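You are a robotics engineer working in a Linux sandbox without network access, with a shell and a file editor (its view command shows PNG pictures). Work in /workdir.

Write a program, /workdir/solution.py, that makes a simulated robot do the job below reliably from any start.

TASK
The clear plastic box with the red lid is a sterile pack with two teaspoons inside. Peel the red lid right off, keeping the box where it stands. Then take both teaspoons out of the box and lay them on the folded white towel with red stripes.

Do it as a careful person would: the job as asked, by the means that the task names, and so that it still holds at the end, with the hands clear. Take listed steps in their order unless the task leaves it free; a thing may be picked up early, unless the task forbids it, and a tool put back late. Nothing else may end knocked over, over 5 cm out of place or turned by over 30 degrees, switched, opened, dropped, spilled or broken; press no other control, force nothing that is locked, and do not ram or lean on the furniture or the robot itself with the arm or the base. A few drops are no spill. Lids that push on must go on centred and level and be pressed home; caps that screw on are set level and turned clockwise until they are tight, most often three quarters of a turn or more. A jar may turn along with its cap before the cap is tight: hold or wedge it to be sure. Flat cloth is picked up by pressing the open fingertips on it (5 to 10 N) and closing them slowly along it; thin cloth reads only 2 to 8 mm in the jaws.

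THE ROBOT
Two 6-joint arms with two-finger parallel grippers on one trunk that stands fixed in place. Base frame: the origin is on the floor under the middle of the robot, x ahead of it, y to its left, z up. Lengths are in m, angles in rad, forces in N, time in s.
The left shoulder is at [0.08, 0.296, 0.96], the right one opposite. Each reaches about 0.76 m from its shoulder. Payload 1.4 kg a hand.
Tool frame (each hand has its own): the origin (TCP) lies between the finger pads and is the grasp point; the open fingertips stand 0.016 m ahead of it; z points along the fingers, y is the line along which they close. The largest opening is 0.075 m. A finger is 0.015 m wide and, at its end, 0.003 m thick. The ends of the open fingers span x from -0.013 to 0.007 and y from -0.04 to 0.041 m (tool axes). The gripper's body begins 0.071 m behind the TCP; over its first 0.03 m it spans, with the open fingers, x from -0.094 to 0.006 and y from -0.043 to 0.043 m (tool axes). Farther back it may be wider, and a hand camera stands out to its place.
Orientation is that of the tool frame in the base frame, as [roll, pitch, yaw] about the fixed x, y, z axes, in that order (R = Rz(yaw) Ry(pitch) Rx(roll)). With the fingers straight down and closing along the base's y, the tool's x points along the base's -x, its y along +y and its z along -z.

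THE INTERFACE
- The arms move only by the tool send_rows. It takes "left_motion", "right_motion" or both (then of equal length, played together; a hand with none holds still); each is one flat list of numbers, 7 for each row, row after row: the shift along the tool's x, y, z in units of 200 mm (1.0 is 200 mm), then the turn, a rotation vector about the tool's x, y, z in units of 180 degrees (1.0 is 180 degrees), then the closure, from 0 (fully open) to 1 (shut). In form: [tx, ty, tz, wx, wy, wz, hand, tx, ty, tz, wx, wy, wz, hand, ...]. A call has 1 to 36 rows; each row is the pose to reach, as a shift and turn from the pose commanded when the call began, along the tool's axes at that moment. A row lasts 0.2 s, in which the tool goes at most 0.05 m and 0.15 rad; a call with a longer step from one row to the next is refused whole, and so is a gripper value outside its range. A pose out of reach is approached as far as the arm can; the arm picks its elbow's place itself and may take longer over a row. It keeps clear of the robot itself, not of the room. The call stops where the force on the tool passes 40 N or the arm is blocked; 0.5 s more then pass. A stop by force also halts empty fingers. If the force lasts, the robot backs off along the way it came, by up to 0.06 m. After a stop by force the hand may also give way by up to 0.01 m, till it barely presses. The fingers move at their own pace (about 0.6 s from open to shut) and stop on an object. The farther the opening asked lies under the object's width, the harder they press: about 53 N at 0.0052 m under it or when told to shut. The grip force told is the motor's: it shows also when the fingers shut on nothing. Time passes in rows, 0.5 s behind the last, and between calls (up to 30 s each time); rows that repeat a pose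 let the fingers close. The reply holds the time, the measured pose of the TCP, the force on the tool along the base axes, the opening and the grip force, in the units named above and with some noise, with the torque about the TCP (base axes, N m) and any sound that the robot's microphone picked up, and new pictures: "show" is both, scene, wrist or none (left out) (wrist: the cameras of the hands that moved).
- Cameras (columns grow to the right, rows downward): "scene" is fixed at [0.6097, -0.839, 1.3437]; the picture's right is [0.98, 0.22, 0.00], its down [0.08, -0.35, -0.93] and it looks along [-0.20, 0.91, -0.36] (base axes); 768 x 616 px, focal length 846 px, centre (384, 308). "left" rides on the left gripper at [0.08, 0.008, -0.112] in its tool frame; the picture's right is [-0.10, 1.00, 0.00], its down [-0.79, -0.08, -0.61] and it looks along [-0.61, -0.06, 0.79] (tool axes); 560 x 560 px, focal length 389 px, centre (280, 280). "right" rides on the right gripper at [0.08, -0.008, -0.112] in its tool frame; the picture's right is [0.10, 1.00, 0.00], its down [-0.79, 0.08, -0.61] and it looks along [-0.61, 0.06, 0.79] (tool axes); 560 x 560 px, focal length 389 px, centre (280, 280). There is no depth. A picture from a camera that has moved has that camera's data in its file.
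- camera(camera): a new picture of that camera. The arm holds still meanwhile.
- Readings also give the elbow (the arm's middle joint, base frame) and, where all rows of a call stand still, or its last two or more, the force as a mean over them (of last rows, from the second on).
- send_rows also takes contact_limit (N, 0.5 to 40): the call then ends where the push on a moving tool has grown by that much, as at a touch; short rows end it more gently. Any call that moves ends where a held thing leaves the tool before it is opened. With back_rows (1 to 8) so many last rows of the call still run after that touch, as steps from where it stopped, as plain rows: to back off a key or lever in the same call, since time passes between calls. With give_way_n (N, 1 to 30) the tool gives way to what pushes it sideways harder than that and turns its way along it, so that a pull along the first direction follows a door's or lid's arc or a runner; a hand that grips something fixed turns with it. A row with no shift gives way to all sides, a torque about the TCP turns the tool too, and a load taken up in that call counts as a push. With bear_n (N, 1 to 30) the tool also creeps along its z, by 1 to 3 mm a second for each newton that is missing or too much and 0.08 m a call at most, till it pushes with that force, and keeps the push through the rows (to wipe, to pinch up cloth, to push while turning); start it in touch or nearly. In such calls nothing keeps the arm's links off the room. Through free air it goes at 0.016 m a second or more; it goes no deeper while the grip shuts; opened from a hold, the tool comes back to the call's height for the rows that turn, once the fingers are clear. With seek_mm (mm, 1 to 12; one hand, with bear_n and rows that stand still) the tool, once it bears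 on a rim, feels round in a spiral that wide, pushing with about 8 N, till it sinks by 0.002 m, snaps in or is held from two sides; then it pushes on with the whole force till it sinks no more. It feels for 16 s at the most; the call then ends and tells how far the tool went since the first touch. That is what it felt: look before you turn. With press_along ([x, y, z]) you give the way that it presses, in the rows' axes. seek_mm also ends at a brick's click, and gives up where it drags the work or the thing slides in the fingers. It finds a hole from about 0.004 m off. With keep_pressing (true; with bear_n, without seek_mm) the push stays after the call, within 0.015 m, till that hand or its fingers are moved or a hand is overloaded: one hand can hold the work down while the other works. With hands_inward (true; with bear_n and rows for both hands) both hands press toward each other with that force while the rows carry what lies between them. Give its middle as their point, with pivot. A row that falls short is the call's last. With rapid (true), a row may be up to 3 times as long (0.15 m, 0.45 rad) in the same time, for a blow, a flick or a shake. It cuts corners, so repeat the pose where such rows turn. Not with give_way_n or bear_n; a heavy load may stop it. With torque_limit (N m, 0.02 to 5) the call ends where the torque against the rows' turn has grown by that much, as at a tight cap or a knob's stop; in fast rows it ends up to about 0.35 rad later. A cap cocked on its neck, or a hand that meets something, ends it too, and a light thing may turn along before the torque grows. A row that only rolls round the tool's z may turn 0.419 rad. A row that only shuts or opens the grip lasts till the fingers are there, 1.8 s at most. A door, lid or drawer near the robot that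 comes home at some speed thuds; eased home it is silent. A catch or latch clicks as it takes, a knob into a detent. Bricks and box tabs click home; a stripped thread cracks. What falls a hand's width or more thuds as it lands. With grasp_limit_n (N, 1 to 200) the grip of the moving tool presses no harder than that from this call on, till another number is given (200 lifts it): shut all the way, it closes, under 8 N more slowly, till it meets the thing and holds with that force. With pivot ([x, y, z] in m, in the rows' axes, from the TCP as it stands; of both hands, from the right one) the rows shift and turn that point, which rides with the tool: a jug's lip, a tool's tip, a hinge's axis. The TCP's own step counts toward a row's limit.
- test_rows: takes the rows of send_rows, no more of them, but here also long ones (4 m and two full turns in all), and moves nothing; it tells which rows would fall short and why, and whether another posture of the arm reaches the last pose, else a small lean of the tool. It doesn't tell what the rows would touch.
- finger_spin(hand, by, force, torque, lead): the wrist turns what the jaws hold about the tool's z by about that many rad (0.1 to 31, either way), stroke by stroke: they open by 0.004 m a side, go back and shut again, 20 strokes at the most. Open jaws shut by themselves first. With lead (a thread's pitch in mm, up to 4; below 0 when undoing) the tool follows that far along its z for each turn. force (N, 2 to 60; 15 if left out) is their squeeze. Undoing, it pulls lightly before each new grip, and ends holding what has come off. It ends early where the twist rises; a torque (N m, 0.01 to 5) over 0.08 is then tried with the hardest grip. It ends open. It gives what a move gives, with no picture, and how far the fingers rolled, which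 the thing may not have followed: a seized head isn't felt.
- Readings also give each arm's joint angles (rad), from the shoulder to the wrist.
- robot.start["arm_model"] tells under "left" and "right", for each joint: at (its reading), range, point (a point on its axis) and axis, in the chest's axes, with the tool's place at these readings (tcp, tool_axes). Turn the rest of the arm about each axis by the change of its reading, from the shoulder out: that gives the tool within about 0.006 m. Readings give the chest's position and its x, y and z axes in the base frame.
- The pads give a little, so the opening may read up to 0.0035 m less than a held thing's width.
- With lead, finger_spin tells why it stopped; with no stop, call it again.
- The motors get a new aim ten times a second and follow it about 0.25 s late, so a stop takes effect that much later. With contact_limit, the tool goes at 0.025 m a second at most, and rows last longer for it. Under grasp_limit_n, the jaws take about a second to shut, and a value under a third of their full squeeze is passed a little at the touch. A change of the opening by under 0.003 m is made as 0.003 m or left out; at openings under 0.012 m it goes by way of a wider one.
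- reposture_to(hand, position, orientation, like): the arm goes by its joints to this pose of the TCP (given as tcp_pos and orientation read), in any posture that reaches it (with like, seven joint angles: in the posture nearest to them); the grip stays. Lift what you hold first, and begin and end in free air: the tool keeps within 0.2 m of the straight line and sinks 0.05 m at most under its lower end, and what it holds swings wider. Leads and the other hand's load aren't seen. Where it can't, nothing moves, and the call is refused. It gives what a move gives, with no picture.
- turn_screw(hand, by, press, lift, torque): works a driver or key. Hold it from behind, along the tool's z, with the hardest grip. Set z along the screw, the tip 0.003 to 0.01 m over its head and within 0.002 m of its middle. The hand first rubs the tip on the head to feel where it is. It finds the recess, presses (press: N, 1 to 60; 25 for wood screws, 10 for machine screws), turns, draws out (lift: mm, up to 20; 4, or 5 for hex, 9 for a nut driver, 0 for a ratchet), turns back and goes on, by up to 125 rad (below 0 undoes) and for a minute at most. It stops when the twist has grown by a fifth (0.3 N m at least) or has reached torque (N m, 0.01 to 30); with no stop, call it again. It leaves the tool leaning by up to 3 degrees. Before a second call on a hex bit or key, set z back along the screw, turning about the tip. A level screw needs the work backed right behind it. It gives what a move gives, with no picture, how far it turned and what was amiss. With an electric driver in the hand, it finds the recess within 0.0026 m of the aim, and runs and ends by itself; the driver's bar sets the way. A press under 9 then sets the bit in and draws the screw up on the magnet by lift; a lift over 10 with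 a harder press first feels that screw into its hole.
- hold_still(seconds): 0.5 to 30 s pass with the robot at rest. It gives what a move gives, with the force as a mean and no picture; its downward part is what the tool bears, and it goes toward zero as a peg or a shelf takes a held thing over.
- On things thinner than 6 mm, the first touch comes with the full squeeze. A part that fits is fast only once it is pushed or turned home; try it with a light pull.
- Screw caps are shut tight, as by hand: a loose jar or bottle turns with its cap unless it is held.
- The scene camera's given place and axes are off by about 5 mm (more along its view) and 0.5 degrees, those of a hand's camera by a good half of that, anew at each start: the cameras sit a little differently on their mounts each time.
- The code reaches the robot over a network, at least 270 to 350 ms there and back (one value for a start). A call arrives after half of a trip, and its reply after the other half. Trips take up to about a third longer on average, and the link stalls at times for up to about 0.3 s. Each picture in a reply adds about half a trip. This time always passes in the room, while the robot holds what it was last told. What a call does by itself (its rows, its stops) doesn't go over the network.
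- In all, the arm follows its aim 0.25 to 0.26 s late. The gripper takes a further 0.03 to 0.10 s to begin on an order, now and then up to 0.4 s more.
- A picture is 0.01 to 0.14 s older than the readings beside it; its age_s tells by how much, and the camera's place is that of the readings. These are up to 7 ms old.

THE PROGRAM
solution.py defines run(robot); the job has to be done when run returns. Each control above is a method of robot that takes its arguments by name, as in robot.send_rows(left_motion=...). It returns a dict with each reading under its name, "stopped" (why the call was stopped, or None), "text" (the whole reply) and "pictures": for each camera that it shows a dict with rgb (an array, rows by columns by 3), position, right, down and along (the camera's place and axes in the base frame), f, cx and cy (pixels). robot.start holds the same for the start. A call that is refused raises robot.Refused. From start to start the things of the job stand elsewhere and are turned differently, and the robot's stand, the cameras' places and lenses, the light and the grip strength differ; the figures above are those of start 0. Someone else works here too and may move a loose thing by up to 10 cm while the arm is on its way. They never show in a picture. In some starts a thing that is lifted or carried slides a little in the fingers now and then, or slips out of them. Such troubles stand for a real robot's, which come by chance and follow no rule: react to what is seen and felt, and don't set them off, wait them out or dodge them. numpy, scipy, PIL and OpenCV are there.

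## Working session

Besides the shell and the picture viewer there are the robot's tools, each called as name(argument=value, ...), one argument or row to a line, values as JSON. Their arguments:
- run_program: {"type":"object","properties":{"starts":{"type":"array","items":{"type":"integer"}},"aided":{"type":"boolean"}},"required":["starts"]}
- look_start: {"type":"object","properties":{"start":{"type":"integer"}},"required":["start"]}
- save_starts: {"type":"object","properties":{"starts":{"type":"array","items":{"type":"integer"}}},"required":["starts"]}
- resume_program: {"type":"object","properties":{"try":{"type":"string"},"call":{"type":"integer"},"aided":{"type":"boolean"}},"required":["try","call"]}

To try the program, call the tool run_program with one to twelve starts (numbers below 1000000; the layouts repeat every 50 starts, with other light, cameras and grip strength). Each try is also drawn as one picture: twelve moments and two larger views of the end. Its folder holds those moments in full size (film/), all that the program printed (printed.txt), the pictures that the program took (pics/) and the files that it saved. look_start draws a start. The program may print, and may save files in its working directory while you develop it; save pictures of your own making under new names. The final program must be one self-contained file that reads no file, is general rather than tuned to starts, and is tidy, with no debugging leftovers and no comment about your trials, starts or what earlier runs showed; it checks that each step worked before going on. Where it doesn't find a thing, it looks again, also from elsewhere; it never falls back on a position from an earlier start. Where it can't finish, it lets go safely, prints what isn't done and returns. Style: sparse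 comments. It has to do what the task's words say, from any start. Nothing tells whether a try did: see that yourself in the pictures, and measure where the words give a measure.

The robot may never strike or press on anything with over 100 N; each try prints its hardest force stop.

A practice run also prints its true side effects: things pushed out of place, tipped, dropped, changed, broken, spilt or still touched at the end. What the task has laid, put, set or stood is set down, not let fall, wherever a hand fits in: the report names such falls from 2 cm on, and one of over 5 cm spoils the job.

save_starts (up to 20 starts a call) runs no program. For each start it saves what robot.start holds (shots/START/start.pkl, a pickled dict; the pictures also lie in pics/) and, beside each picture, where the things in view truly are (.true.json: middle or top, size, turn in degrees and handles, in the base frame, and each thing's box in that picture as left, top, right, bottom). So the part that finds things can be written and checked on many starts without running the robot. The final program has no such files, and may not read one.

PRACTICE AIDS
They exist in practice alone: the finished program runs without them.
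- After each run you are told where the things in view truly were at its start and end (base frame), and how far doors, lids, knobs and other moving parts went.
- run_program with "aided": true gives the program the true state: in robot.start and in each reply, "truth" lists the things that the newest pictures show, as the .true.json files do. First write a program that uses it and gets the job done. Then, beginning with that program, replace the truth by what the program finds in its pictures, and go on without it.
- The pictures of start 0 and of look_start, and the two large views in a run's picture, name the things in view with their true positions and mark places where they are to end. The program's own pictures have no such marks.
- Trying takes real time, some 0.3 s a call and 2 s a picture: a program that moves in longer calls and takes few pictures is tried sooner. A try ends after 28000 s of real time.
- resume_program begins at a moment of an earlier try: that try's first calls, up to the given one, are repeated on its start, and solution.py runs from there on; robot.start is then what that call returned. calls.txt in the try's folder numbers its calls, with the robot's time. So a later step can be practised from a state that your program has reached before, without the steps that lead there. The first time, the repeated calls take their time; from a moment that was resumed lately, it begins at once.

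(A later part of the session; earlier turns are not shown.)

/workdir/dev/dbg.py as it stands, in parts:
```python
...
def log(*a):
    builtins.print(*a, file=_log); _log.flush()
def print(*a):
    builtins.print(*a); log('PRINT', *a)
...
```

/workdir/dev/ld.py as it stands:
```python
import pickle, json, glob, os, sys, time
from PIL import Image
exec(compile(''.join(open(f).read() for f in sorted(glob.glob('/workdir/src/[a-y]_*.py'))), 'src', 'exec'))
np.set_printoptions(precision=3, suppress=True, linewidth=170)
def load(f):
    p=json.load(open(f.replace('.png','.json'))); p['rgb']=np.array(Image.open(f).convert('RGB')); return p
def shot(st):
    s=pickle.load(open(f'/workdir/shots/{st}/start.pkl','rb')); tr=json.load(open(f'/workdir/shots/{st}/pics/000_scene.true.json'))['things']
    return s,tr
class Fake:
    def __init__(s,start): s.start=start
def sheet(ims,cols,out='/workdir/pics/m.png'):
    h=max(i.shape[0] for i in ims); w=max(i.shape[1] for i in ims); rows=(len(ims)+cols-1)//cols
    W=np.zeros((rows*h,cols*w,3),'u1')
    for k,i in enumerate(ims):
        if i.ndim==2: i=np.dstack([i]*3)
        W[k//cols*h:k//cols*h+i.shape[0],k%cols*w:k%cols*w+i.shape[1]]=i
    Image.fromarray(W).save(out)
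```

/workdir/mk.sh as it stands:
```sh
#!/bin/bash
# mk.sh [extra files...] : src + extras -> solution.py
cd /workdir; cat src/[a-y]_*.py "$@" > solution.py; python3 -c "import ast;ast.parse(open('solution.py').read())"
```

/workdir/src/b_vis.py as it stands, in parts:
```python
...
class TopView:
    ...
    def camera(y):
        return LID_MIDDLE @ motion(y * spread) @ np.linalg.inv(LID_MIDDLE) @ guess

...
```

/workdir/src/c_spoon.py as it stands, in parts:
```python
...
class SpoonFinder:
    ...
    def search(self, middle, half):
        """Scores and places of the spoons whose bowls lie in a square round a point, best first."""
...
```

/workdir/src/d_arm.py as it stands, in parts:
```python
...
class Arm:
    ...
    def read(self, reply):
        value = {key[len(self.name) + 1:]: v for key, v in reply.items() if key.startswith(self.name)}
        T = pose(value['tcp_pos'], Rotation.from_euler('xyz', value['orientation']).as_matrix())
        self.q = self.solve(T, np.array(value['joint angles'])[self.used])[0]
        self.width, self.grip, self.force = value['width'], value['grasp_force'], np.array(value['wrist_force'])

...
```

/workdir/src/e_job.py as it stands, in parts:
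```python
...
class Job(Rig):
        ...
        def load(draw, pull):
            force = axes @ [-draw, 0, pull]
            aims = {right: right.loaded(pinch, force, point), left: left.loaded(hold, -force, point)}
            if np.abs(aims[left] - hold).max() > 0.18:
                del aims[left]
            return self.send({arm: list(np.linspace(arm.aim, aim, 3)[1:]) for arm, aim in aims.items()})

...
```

```bash
cd /workdir; python3 - <<'EOF'
exec(open('dev/ld.py').read())
ims=[np.array(Image.open(f'runs/044_start109/pics/{n}.png').convert('RGB'))[:260,100:460] for n in ('112_left','114_left','121_left','124_left','126_left','128_left','132_right','134_right','137_right')]
sheet(ims,3)
EOF
```

```text
(no output)
```

View /workdir/pics/m.png

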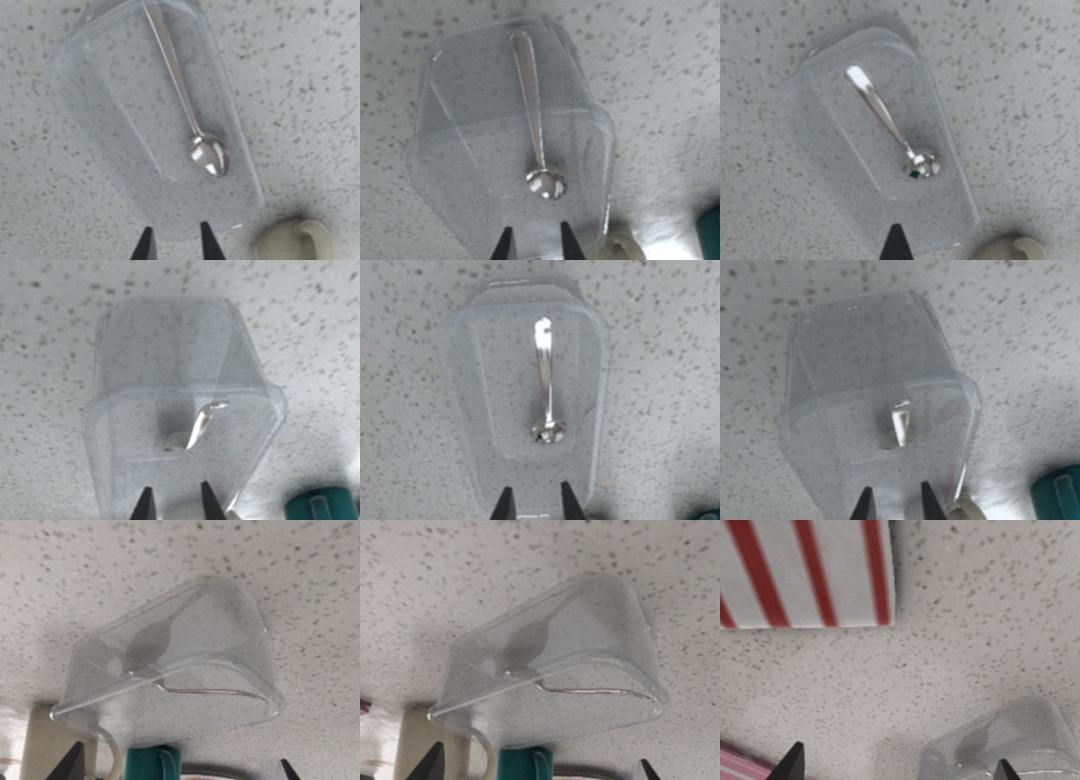

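```bash
cd /workdir; python3 dev/sum.py 045; grep -n "step\|heard\|stopped" runs/045_start73/log.txt | cut -c1-170; sed -n '/step hold_box True/,/step free_lid/p' runs/045_start73/log.txt | sed 's/teaspoon[^;]*\(; \|$\)//g; s/towel[^;]*\(; \|$\)//g; s/ off=.*//; s/ \[[0-9.]*\] / /' | tr -s ' ' | cut -c1-140 | head -50
```

```text
045_start63 hold 69.3 pulls 6 tilt 5 free 66.8 BAD lay_spoon | lay_lid/move:left carry_spoon/move:left | (left, 0, 54) 0.58 d=-2,5,-3; (left, 0, 54) 0.60 d=-7,6,2; (left, 0, 54) 0.56 d=-1,4,2 z26/49 z24/49 | END [-11 -63 -28] z0924 [ -5 -55 -16] z0924 | l:61,55 r:50,27F l:48,38,34F l:50,35F,14F r:49,42,37 r:52,45,32 l:65,59
045_start73 hold 67.7 70.2 66.8 69.6 pulls 11 tilt 5 free 68.3 BAD pop_lid | pop_lid/load:blk pop_lid/load:blk lay_lid/move:left | (left, 0, 54) 0.61 d=9,4,-2; (left, 0, 54) 0.54 d=11,5,1 z25/54 z23/54 | END [ 1 -59 -19] z0924 [ -4 -62 -15] z0924 | l:61,55,27 r:55,28F,24F l:45,31,26F r:52,50
045_start109 hold 69.1 pulls 8 tilt 6 free 67.0  | lay_lid/move:left | (left, 0, 54) 0.57 d=9,-2,-2; (left, 0, 54) 0.52 d=3,1,2 z23/54 z23/54 | END [ 3 -61 -21] z0924 [ -5 -42 -13] z0924 | l:54,53,14F r:56,31F,17F l:49,20F,15F r:52,52,28F
29:   step reach_box True
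38:   step pinch_lid True
46:   step hold_box True
56:#42 [58.3] pop_lid/load R tip=[-41.3 -41.8  62.1] dip=14 lead=[0. 0. 0.] F=[2.2 0.4 0.1] w=16.1 g=60 stopped in row 2 (right hand): the arm was blocked; the commanded 
57:#42 [58.3] pop_lid/load L tip=[-46.9   3.9   8.1] dip=3 lead=[0. 0. 0.] F=[ 0.  -0.2  0.4] w=67.9 g=3 stopped in row 2 (right hand): the arm was blocked; the commanded
64:   step pop_lid False
73:   step find_box None
89:   step reach_box True
97:   step pinch_lid True
105:   step hold_box True
128:      heard: pop
135:   step pop_lid True
147:   step free_lid True
153:#96 [149.3] lay_lid/move R tip=[  66.  -149.6   14.1] dip=28 lead=[0. 0. 0.] F=[0.4 2.2 0.9] w=0.0 g=46 stopped in row 10 (right hand): the held thing left the tool; 
168:   step lid_is_off True [684.  -4.] -90
190:   step lay_spoon True
216:   step lay_spoon True
 step hold_box True
#38 pop_lid/load R tip=[-46.2 -40.4 61.2] dip=14 lead=[-18.6 3.4 -4. ] F=[ 3. -0.8 1.5] w=16.3 g=61 
#38 pop_lid/load L tip=[-46.2 4.5 8.5] dip=3 lead=[5.7 5.7 8.2] F=[-3.3 0.1 -2.4] w=70.2 g=9 
 T: 
#39 pop_lid/load R tip=[-48.2 -39. 61.7] dip=14 lead=[-42.9 6.5 -8. ] F=[ 4. -1.2 -0.1] w=16.3 g=60 
#39 pop_lid/load L tip=[-45.9 5.3 8.8] dip=3 lead=[13.2 13.6 19.5] F=[-5.6 -0.8 -4.1] w=70.2 g=9 
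#40 pop_lid/jaws L tip=[-45.9 5.2 8.8] dip=3 lead=[13.2 13.7 19.5] F=[-5.4 -0.5 -1.8] w=69.9 g=17 
#41 pop_lid/load R tip=[-48. -39.3 63. ] dip=14 lead=[-42.2 8.4 5.9] F=[ 6.7 0.9 -0.9] w=16.3 g=60 
#41 pop_lid/load L tip=[-46. 5.2 8. ] dip=3 lead=[ 8.2 15. 1.1] F=[-6.4 0.6 1.7] w=69.9 g=16 
 T: 
#42 pop_lid/load R tip=[-41.3 -41.8 62.1] dip=14 lead=[0. 0. 0.] F=[2.2 0.4 0.1] w=16.1 g=60 stopped in row 2 (right hand): the arm was bloc
#42 pop_lid/load L tip=[-46.9 3.9 8.1] dip=3 lead=[0. 0. 0.] F=[ 0. -0.2 0.4] w=67.9 g=3 stopped in row 2 (right hand): the arm was blocked;
 T: box [0.553, 0.18, 0.931] y2 t2; lid [0.553, 0.181, 0.96] y1 t2
#43 g/pop_lid L tip=[-46.8 4. 7.8] dip=4 lead=[ 0.6 1.5 -4.6] F=[-2.7 1.2 0.4] w=67.0 g=18 
#43 g/pop_lid R tip=[-41.5 -41.6 62.1] dip=14 lead=[-6.5 -1.2 -4. ] F=[4.8 1.5 0.6] w=16.1 g=60 
 T: box [0.553, 0.18, 0.931] y1 t2; 
#44 open_hand/jaws L tip=[-46.9 4.8 6.2] dip=4 lead=[ 0.7 0.8 -3.1] F=[-1.7 0.2 2. ] w=75.0 g=0 
 T: lid [0.553, 0.181, 0.96] y2 t2
 step pop_lid False
#45 open_hand/jaws R tip=[-51.3 -41.4 57. ] dip=15 lead=[ 2.7 -1.3 0.8] F=[ 1.6 0. -0.1] w=74.5 g=0 
 T: box [0.552, 0.18, 0.93] y1 t0; lid [0.552, 0.18, 0.959] y1 t0
#46 withdraw/move R tip=[-62.9 -73.3 70.3] dip=15 lead=[ 4.4 -4.2 4.7] F=[ 4.1 3. -2.8] w=74.5 g=0 
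#47 park/move R tip=[-214.9 -555.6 158.2] dip=61 lead=[-6.9 -0.6 -3.2] F=[ 2.1 -1.4 2.3] w=74.5 g=0 
#48 open_hand/jaws L tip=[-46.8 4.7 6.2] dip=4 lead=[ 0.6 0.8 -3.1] F=[-1. 0.2 1.1] w=75.0 g=0 
#49 withdraw/move L tip=[-79.6 18.4 14.3] dip=4 lead=[-1.9 -0.4 3.7] F=[ 2. -0.6 -2.6] w=75.0 g=0 
#50 park/move L tip=[-210.9 197.5 155.6] dip=60 lead=[-0.1 1.4 0.1] F=[-0.3 -1.9 -1.9] w=75.0 g=0 
 see_lid scene True share=0.96 chi=7.2 box=[550.4 186. ] 0.7 
 step find_box None
#52 look_from/move R tip=[-116.9 -111.6 147.5] dip=48 lead=[ 4.5 0.3 -1.2] F=[-3.2 -4.3 -3.1] w=74.5 g=0 
 see_lid right True share=0.96 chi=8.5 box=[550.7 186. ] 0.7 
#54 look_from/move R tip=[ -70.7 -113.9 113.3] dip=25 lead=[ 4.4 -3.4 -6.1] F=[0. 0.7 2. ] w=74.5 g=0 
 see_lid right True share=0.97 chi=12.7 box=[551. 185.9] 0.8 
#56 look_from/move R tip=[-54.1 -93.1 77.1] dip=15 lead=[ 1.3 -3.6 -2.4] F=[-1.6 0.2 0. ] w=74.5 g=0 
 see_lid right True share=0.87 chi=11.5 box=[551.2 185.8] 0.8 
#58 look_from/move L tip=[-119.3 26.1 137.3] dip=55 lead=[1.8 0.1 0.2] F=[-1.8 0.9 -1.5] w=75.0 g=0 
 see_lid left True share=0.95 chi=4.5 box=[551.2 185.7] 0.8 
#60 look_from/move L tip=[-105.3 30.8 109. ] dip=25 lead=[-2.2 0.1 0. ] F=[ 2.6 -2.4 1.5] w=75.0 g=0 
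 see_lid left True share=0.90 chi=5.8 box=[551.4 185.6] 0.9 
#62 reach_box/move L tip=[-91.3 22.7 41.9] dip=10 lead=[-2. -2. -2.4] F=[ 0.1 -0.1 3.4] w=75.0 g=0 
#63 reach_box/move L tip=[-83.3 18.1 9.2] dip=9 lead=[-2. -3.1 -1.4] F=[-0.8 0.8 2. ] w=75.0 g=0 
 see_lid right True share=0.92 chi=8.1 box=[551.5 185.6] 0.9 
#65 reach_box/move L tip=[-56.8 9. 6.5] dip=4 lead=[ 0.9 -1.4 0.3] F=[-2.8 0.6 2.7] w=75.0 g=0 
#66 reach_box/move L tip=[-49.9 4.7 5.2] dip=4 lead=[-0.2 -2.1 -2.7] F=[-2.6 0.8 1.3] w=75.0 g=0 
 step reach_box True
 see_lid right True share=0.87 chi=6.7 box=[551.6 185.5] 0.9 
#68 pinch_lid/move R tip=[-50.5 -70.1 70. ] dip=15 lead=[ 2. 1.4 -3. ] F=[-5.7 -2.8 0. ] w=44.5 g=0 
 see_lid right True share=0.85 chi=7.0 box=[551.8 185.5] 0.9 
#70 pinch_lid/move R tip=[-45.7 -41.3 61.7] dip=15 lead=[ 1.1 0.7 -6.4] F=[-3.3 -2.7 -1.7] w=44.5 g=0 
#71 pinch_lid/settle R tip=[-44.5 -42.5 58.6] dip=15 lead=[ 0. -2.5 -10.5] F=[-1.4 -1.2 1. ] w=44.5 g=0 
#72 pinch_lid/jaws R tip=[-44.4 -42.1 59.9] dip=14 lead=[ -0.1 -2.8 -11.7] F=[-0.6 -0.9 0.9] w=16.6 g=59 
```

```bash
cd /workdir; grep "pop_lid/load R" runs/045_start73/log.txt | cut -c1-130; echo; for f in runs/0{39,40,42,43,45}_start*/log.txt; do python3 - $f <<'EOF'
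import re,sys,numpy as np
m={'R':0,'L':0}; blk=0
for l in open(sys.argv[1]):
    r=re.search(r'pop_lid/load (.) .*lead=\[(.*?)\]',l)
    if r: m[r.group(1)]=max(m[r.group(1)],np.linalg.norm([float(x) for x in r.group(2).split()])); blk+='blocked' in l
print(sys.argv[1].split('/')[1][-7:].replace('start','').replace('tart',''),f"{m['R']:.0f}/{m['L']:.0f}",'BLK'*bool(blk),end='; ')
EOF
done; echo; grep -l "pop_lid/load.*blocked" runs/*/log.txt; sed -n '/take (/,$p' runs/045_start63/log.txt | grep -A12 -B3 "held thing" | sed 's/towel[^;]*\(; \|$\)//g; s/ lead=\[[^]]*\]//; s/ \[[0-9.]*\] / /' | tr -s ' ' | cut -c1-170
```

```text
#38 [52.7] pop_lid/load R tip=[-46.2 -40.4  61.2] dip=14 lead=[-18.6   3.4  -4. ] F=[ 3.  -0.8  1.5] w=16.3 g=61 
#39 [53.9] pop_lid/load R tip=[-48.2 -39.   61.7] dip=14 lead=[-42.9   6.5  -8. ] F=[ 4.  -1.2 -0.1] w=16.3 g=60 
#41 [56.6] pop_lid/load R tip=[-48.  -39.3  63. ] dip=14 lead=[-42.2   8.4   5.9] F=[ 6.7  0.9 -0.9] w=16.3 g=60 
#42 [58.3] pop_lid/load R tip=[-41.3 -41.8  62.1] dip=14 lead=[0. 0. 0.] F=[2.2 0.4 0.1] w=16.1 g=60 stopped in row 2 (right hand)
#77 [114.1] pop_lid/load R tip=[-46.3 -39.4  62.1] dip=14 lead=[-17.7   2.2  -5.5] F=[7.9 2.7 0. ] w=16.5 g=60 
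#78 [115.3] pop_lid/load R tip=[-48.1 -37.6  62.8] dip=14 lead=[-41.9   4.9  -9.6] F=[ 9.5  2.3 -0.5] w=16.4 g=61 
#80 [117.7] pop_lid/load R tip=[-48.3 -37.8  63.7] dip=14 lead=[-40.9   6.6   4.5] F=[ 8.   1.2 -2.4] w=16.4 g=60 
#81 [118.9] pop_lid/load R tip=[-48.4 -37.8  64. ] dip=14 lead=[-40.5   7.3  11.8] F=[ 4.9 -0.5 -3.1] w=16.4 g=60 
#82 [120.1] pop_lid/load R tip=[-48.5 -37.8  65. ] dip=14 lead=[-40.4   7.8  18.4] F=[ 3.2 -1.5 -3.6] w=16.4 g=60 
#83 [121.9] pop_lid/load R tip=[-48.8 -37.3  67.6] dip=13 lead=[-40.1   7.8  23.4] F=[ 6.6  1.1 -4.7] w=16.1 g=60 
#84 [123.6] pop_lid/load R tip=[-50.2 -36.6  72. ] dip=13 lead=[-38.9   7.5  26.7] F=[ 3.4 -1.  -4.5] w=16.0 g=60 

60 46/42 ; 67 43/36 ; 68 42/36 ; 71 53/40 ; 72 48/42 ; 77 46/57 ; 122 46/35 ; 127 41/41 ; 52 46/43 ; 54 44/36 ; 55 44/34 ; 56 46/37 ; 57 42/46 ; 58 43/35 ; 104 45/35 ; 59 50/36 ; 61 46/29 ; 62 46/43 ; 64 43/45 ; 65 40/28 ; 62 43/35 ; 66 46/44 ; 69 41/38 ; 70 38/30 ; 109 51/45 ; 63 45/35 ; 73 48/40 BLK; 
runs/045_start73/log.txt
#91 take_spoon/jaws L tip=[-1. -6.3 12.8] dip=54 F=[-1. -0.6 1.4] w=5.3 g=24 
 T: teaspoon [0.551, 0.121, 0.911] y-1 t11
 take ('left', 0, 54) refit 0.60 [-3. -1.5 -1.7] d=-7,6,2
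#92 carry_spoon/move L tip=[-3. -5.7 62.2] dip=54 F=[ 2.1 -0.6 1.1] w=0.0 g=44 stopped in row 7 (left hand): the held thing left the tool; the commanded pose is now the 
 T: box [0.55, 0.13, 0.93] y-2 t0; teaspoon [0.55, 0.121, 0.911] y-1 t13
 step lay_spoon False
#93 look_at/move L tip=[-80.9 20.1 140.3] dip=64 F=[ 2.3 -2.6 -0.9] w=0.0 g=44 
 T: lid [0.567, -0.244, 0.918] y-19 t0
 spoons left 0.50 [550.8 127.9] -0 d=1,7,1 | 0.35 [528.2 44.2] 18 F | 0.14 [505.9 32.5] -105 F 
#95 take_spoon/move L tip=[-59.5 0.9 98.3] dip=54 F=[ 6.4 -2.5 3.4] w=17.8 g=0 
#97 take_spoon/move L tip=[ 5.3 -4.7 40.5] dip=54 F=[ 3.1 -2.6 1.6] w=17.8 g=0 
#98 take_spoon/move L tip=[ 6.9 -4.7 13. ] dip=53 F=[1.2 0.5 3. ] w=17.8 g=0 
#99 take_spoon/jaws L tip=[ 6.1 -4.1 10.9] dip=54 F=[-1.9 0.7 -0.2] w=4.9 g=23 
 T: teaspoon [0.55, 0.122, 0.911] y-1 t12
 take ('left', 0, 54) refit 0.56 [-2. -2.1 0.9] d=-1,4,2
#100 carry_spoon/move L tip=[ 5.4 -3.2 85.6] dip=54 F=[-5.8 1.1 -2.4] w=4.9 g=23 
```

```bash
cd /workdir; python3 - <<'EOF'
import pickle,re,numpy as np,glob
np.set_printoptions(precision=3,suppress=True,linewidth=150)
for d in sorted(glob.glob('runs/04[05]_start*'))+glob.glob('runs/039_start71'):
    st=pickle.load(open(d+'/state.pkl','rb')); ns=[int(l.split()[0][1:]) for l in open(d+'/log.txt') if 'pop_lid/load R' in l]
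    groups=np.split(ns,np.where(np.diff(ns)>3)[0]+1)
    for g in groups:
        rest=st['states'][g[0]-1]['arms'][1][0]
        last=[n for n in g if n in st['states']]
        print(d[5:],len(g),max((st['states'][n]['arms'][1][0]-rest for n in last),key=lambda v:np.abs(v).max()))
EOF
grep "pop_lid/load R.*blocked" runs/045_start73/log.txt | cut -c100-
```

```text
040_start122 6 [ 0.031 -0.036 -0.015  0.001 -0.18   0.061]
040_start127 6 [ 0.034 -0.036 -0.005  0.003 -0.179  0.071]
040_start52 7 [ 0.03  -0.047  0.003  0.016 -0.186  0.058]
040_start54 6 [ 0.039 -0.043 -0.016  0.009 -0.188  0.069]
040_start55 6 [ 0.03  -0.04   0.008  0.004 -0.179  0.06 ]
040_start56 6 [ 0.035 -0.024 -0.009  0.015 -0.176  0.066]
040_start57 7 [ 0.025 -0.036 -0.003  0.016 -0.195  0.069]
040_start58 6 [ 0.035 -0.026 -0.01  -0.006 -0.176  0.06 ]
045_start109 8 [ 0.04  -0.055 -0.027 -0.041 -0.194  0.073]
045_start63 6 [ 0.03  -0.037 -0.016  0.018 -0.178  0.064]
045_start73 4 [ 0.038 -0.005 -0.002  0.033 -0.152  0.047]
045_start73 7 [ 0.042 -0.048 -0.019 -0.028 -0.187  0.071]
039_start71 7 [ 0.039 -0.021 -0.03  -0.029 -0.187  0.07 ]
0 stopped in row 2 (right hand): the arm was blocked; the commanded pose is now the measured
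```

```bash
cd /workdir; cat > solution.py <<'EOF'
def run(robot):
    r = robot.start
    print(r['text'][:700])
    for cam in ('left', 'scene'):
        for t in robot.camera(camera=cam)['truth']:
            if t['name'] in ('teaspoon', 'food box'): print(cam, t['name'], t['centre'], t['yaw'], t['tilt'])
EOF
```

```text
(no output)
```

resume_program(
  try="044_start109",
  call=81,
  aided=true,
)

```text
start 109: the program ran to its end; ended at 140 s after 2 calls; force stops 0; side effects: teaspoon is still touched; picture: runs/046_start109/film.png
truly, at the start (base frame, m): food box middle [0.5, 0.18, 0.93], turned 0.0 degrees; teaspoon middle [0.5, 0.192, 0.912], turned 1.0 degrees; folded tea towel middle [0.462, -0.094, 0.908], turned 136.0 degrees; teaspoon middle [0.5, 0.168, 0.911], turned 1.0 degrees; lid middle [0.5, 0.18, 0.959], turned 0.0 degrees; cutlery drawer middle [0.573, 0.456, 0.726], slid to 0.0 (shut 0.0, open 0.42); mug middle [0.67, 0.365, 0.947], turned -150.0 degrees; mug middle [0.68, 0.24, 0.947], turned 160.0 degrees
truly, at the end (base frame, m): food box middle [0.502, 0.176, 0.93], turned 2.0 degrees; teaspoon middle [0.502, 0.189, 0.911], turned 2.0 degrees; folded tea towel middle [0.464, -0.095, 0.908], turned 136.0 degrees; teaspoon middle [0.442, -0.102, 0.925], turned -40.0 degrees; lid middle [0.55, -0.327, 0.918], turned -99.0 degrees; dish cloth middle [0.785, 0.015, 0.906], its own corners [[0.692, -0.128, 0.903], [0.698, -0.128, 0.909], [0.73, 0.172, 0.909], [0.727, 0.171, 0.903]], 52% lying open; tea towel middle [0.785, -0.293, 0.903], its own corners [[0.616, -0.182, 0.901], [0.618, -0.187, 0.903], [0.625, -0.186, 0.904], [0.629, -0.186, 0.906]], 26% lying open; mug middle [0.68, 0.24, 0.947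], turned 160.0 degrees
truly, parts that move: cutlery drawer slides from 0 (shut) to 420 (open) mm: 0 at the start, 0 to 0 on the way, 0 at the end
time: 139.2
left_tcp_pos: [0.4415, -0.1059, 0.9404]
left_orientation: [-3.103, 0.652, 2.368]
left_wrist_force: [-6.8, 6.2, -1.9]
left_moment: [-0.05, -0.08, -0.07]
left_width: 0.0047
left_grasp_force: 21.8
left_joint angles: [0.81, 0.717, 0.0, 1.096, 0.674, 1.555, 0.03]
left_elbow: [0.194, 0.16, 1.1592]
right_tcp_pos: [0.3366, -0.3806, 1.0737]
right_orientation: [-3.131, 0.555, -2.581]
right_wrist_force: [1.0, 0.0, 0.5]
right_moment: [-0.06, 0.01, -0.05]
right_width: 0.0749
right_grasp_force: 0.1
right_joint angles: [-0.426, -0.098, 0.0, 1.564, 1.337, 1.122, -0.906]
right_elbow: [0.0549, -0.2982, 1.2229]
left joints allow a turn about the tool's z of: [2.094, -2.094]
chest position: [0.0001,
left food box [0.502, 0.176, 0.93] 2.0 0
left teaspoon [0.502, 0.189, 0.911] 2.0 18
left teaspoon [0.442, -0.102, 0.925] -40.0 31
scene food box [0.502, 0.176, 0.93] 2.0 0
scene teaspoon [0.502, 0.189, 0.911] 2.0 18
scene teaspoon [0.442, -0.102, 0.925] -40.0 31
```

resume_program(
  try="044_start109",
  call=94,
  aided=true,
)

```text
start 109: the program ran to its end; ended at 170 s after 2 calls; force stops 0; side effects: used spoon is still touched; picture: runs/047_start109/film.png
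truly, at the start (base frame, m): food box middle [0.5, 0.18, 0.93], turned 0.0 degrees; teaspoon middle [0.5, 0.192, 0.912], turned 1.0 degrees; folded tea towel middle [0.462, -0.094, 0.908], turned 136.0 degrees; teaspoon middle [0.5, 0.168, 0.911], turned 1.0 degrees; lid middle [0.5, 0.18, 0.959], turned 0.0 degrees; cutlery drawer middle [0.573, 0.456, 0.726], slid to 0.0 (shut 0.0, open 0.42); mug middle [0.67, 0.365, 0.947], turned -150.0 degrees; mug middle [0.68, 0.24, 0.947], turned 160.0 degrees
truly, at the end (base frame, m): food box middle [0.502, 0.176, 0.93], turned 2.0 degrees; teaspoon middle [0.502, 0.187, 0.911], turned 4.0 degrees; folded tea towel middle [0.464, -0.095, 0.908], turned 136.0 degrees; teaspoon middle [0.444, -0.1, 0.924], turned -40.0 degrees; mug middle [0.68, 0.24, 0.947], turned 160.0 degrees; mug middle [0.67, 0.365, 0.947], turned -150.0 degrees; lid middle [0.55, -0.327, 0.918], turned -99.0 degrees; dish cloth middle [0.785, 0.015, 0.906], its own corners [[0.692, -0.128, 0.903], [0.698, -0.128, 0.909], [0.73, 0.172, 0.909], [0.727, 0.171, 0.903]], 52% lying open; side plate middle [0.72, 0.535, 0.91], turned -90.0 degrees
truly, parts that move: cutlery drawer slides from 0 (shut) to 420 (open) mm: 0 at the start, 0 to 0 on the way, 0 at the end
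time: 169.4
left_tcp_pos: [0.4991, 0.1848, 0.9234]
left_orientation: [3.077, 0.631, 3.133]
left_wrist_force: [1.2, -1.4, 2.2]
left_mean force: [0.77, -0.31, 1.73]
left_moment: [0.04, 0.11, 0.0]
left_width: 0.005
left_grasp_force: 23.5
left_joint angles: [0.321, 0.353, 0.0, 1.709, 0.487, 1.815, 0.258]
left_elbow: [0.1661, 0.265, 1.208]
right_tcp_pos: [0.3375, -0.3827, 1.0742]
right_orientation: [-3.126, 0.548, -2.574]
right_wrist_force: [-2.5, 1.7, -2.5]
right_mean force: [-1.93, 1.4, -2.6]
right_moment: [-0.05, 0.01, -0.01]
right_width: 0.0749
right_grasp_force: 0.1
right_joint angles: [-0.428, -0.089, 0.0, 1.552, 1.344, 1.127, -0.915]
right_elbow: [0.057, -0.2992, 1.2229]
left joints allow 
left food box [0.502, 0.176, 0.93] 2.0 0
left teaspoon [0.502, 0.187, 0.911] 4.0 18
left teaspoon [0.444, -0.1, 0.924] -40.0 5
scene food box [0.502, 0.176, 0.93] 2.0 0
scene teaspoon [0.502, 0.187, 0.911] 4.0 18
scene teaspoon [0.444, -0.1, 0.924] -40.0 5
```

resume_program(
  try="044_start109",
  call=95,
  aided=true,
)

```text
start 109: the program ran to its end; ended at 173 s after 2 calls; force stops 0; side effects: used spoon is still touched; picture: runs/048_start109/film.png
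truly, at the start (base frame, m): food box middle [0.5, 0.18, 0.93], turned 0.0 degrees; teaspoon middle [0.5, 0.192, 0.912], turned 1.0 degrees; folded tea towel middle [0.462, -0.094, 0.908], turned 136.0 degrees; teaspoon middle [0.5, 0.168, 0.911], turned 1.0 degrees; lid middle [0.5, 0.18, 0.959], turned 0.0 degrees; cutlery drawer middle [0.573, 0.456, 0.726], slid to 0.0 (shut 0.0, open 0.42); mug middle [0.67, 0.365, 0.947], turned -150.0 degrees; mug middle [0.68, 0.24, 0.947], turned 160.0 degrees
truly, at the end (base frame, m): food box middle [0.501, 0.176, 0.93], turned 2.0 degrees; teaspoon middle [0.502, 0.187, 0.982], turned 4.0 degrees; folded tea towel middle [0.464, -0.095, 0.908], turned 136.0 degrees; teaspoon middle [0.444, -0.1, 0.924], turned -40.0 degrees; mug middle [0.68, 0.24, 0.947], turned 160.0 degrees; mug middle [0.67, 0.365, 0.947], turned -150.0 degrees; lid middle [0.55, -0.327, 0.918], turned -99.0 degrees; dish cloth middle [0.785, 0.015, 0.906], its own corners [[0.692, -0.128, 0.903], [0.698, -0.128, 0.909], [0.73, 0.172, 0.909], [0.727, 0.171, 0.903]], 52% lying open; side plate middle [0.72, 0.535, 0.91], turned -90.0 degrees
truly, parts that move: cutlery drawer slides from 0 (shut) to 420 (open) mm: 0 at the start, 0 to 0 on the way, 0 at the end
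time: 172.0
left_tcp_pos: [0.4992, 0.1844, 0.9945]
left_orientation: [3.074, 0.623, 3.129]
left_wrist_force: [-0.4, -0.4, -2.3]
left_moment: [0.01, -0.06, -0.04]
left_width: 0.005
left_grasp_force: 22.9
left_joint angles: [0.321, 0.33, 0.0, 1.454, 0.775, 1.815, 0.258]
left_elbow: [0.16, 0.267, 1.2102]
right_tcp_pos: [0.3377, -0.3826, 1.0743]
right_orientation: [-3.126, 0.548, -2.574]
right_wrist_force: [-2.3, 1.6, -2.6]
right_moment: [-0.06, 0.01, -0.04]
right_width: 0.0749
right_grasp_force: 0.1
right_joint angles: [-0.428, -0.089, 0.0, 1.552, 1.344, 1.127, -0.915]
right_elbow: [0.0569, -0.2992, 1.2229]
left joints allow a turn about the tool's z of: [2.269, -1.745]
chest position: [0.0001,
left food box [0.501, 0.176, 0.93] 2.0 0
left teaspoon [0.502, 0.187, 0.982] 4.0 18
left teaspoon [0.444, -0.1, 0.924] -40.0 5
scene food box [0.501, 0.176, 0.93] 2.0 0
scene teaspoon [0.502, 0.187, 0.982] 4.0 18
scene teaspoon [0.444, -0.1, 0.924] -40.0 5
```

```bash
cd /workdir; ./mk.sh dev/dbg.py; cat runs/044_start109/printed.txt | head; ls runs/044_start109/film; python3 - <<'EOF'
exec(open('dev/ld.py').read())
ims=[np.array(Image.open(f'runs/044_start109/pics/{n}.png').convert('RGB'))[:400,60:500] for n in ('092_left','099_left','108_right')]
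sheet(ims,3)
EOF
sed -n '74,84p' runs/045_start109/calls.txt
```

```text
Not done: 1 of 2 teaspoons are not on the towel (the teaspoons keep getting away).
00_0s.png
01_18s.png
02_38s.png
03_61s.png
04_82s.png
05_99s.png
06_120s.png
07_147s.png
08_179s.png
09_227s.png
10_269s.png
11_309s.png
74 118.3 s camera
75 121.4 s send_rows
76 123.4 s send_rows
77 125.9 s send_rows
78 128.6 s send_rows
79 132.2 s send_rows
80 132.5 s camera
81 134.6 s send_rows
82 136.6 s send_rows
83 138.0 s send_rows
84 139.8 s send_rows
```

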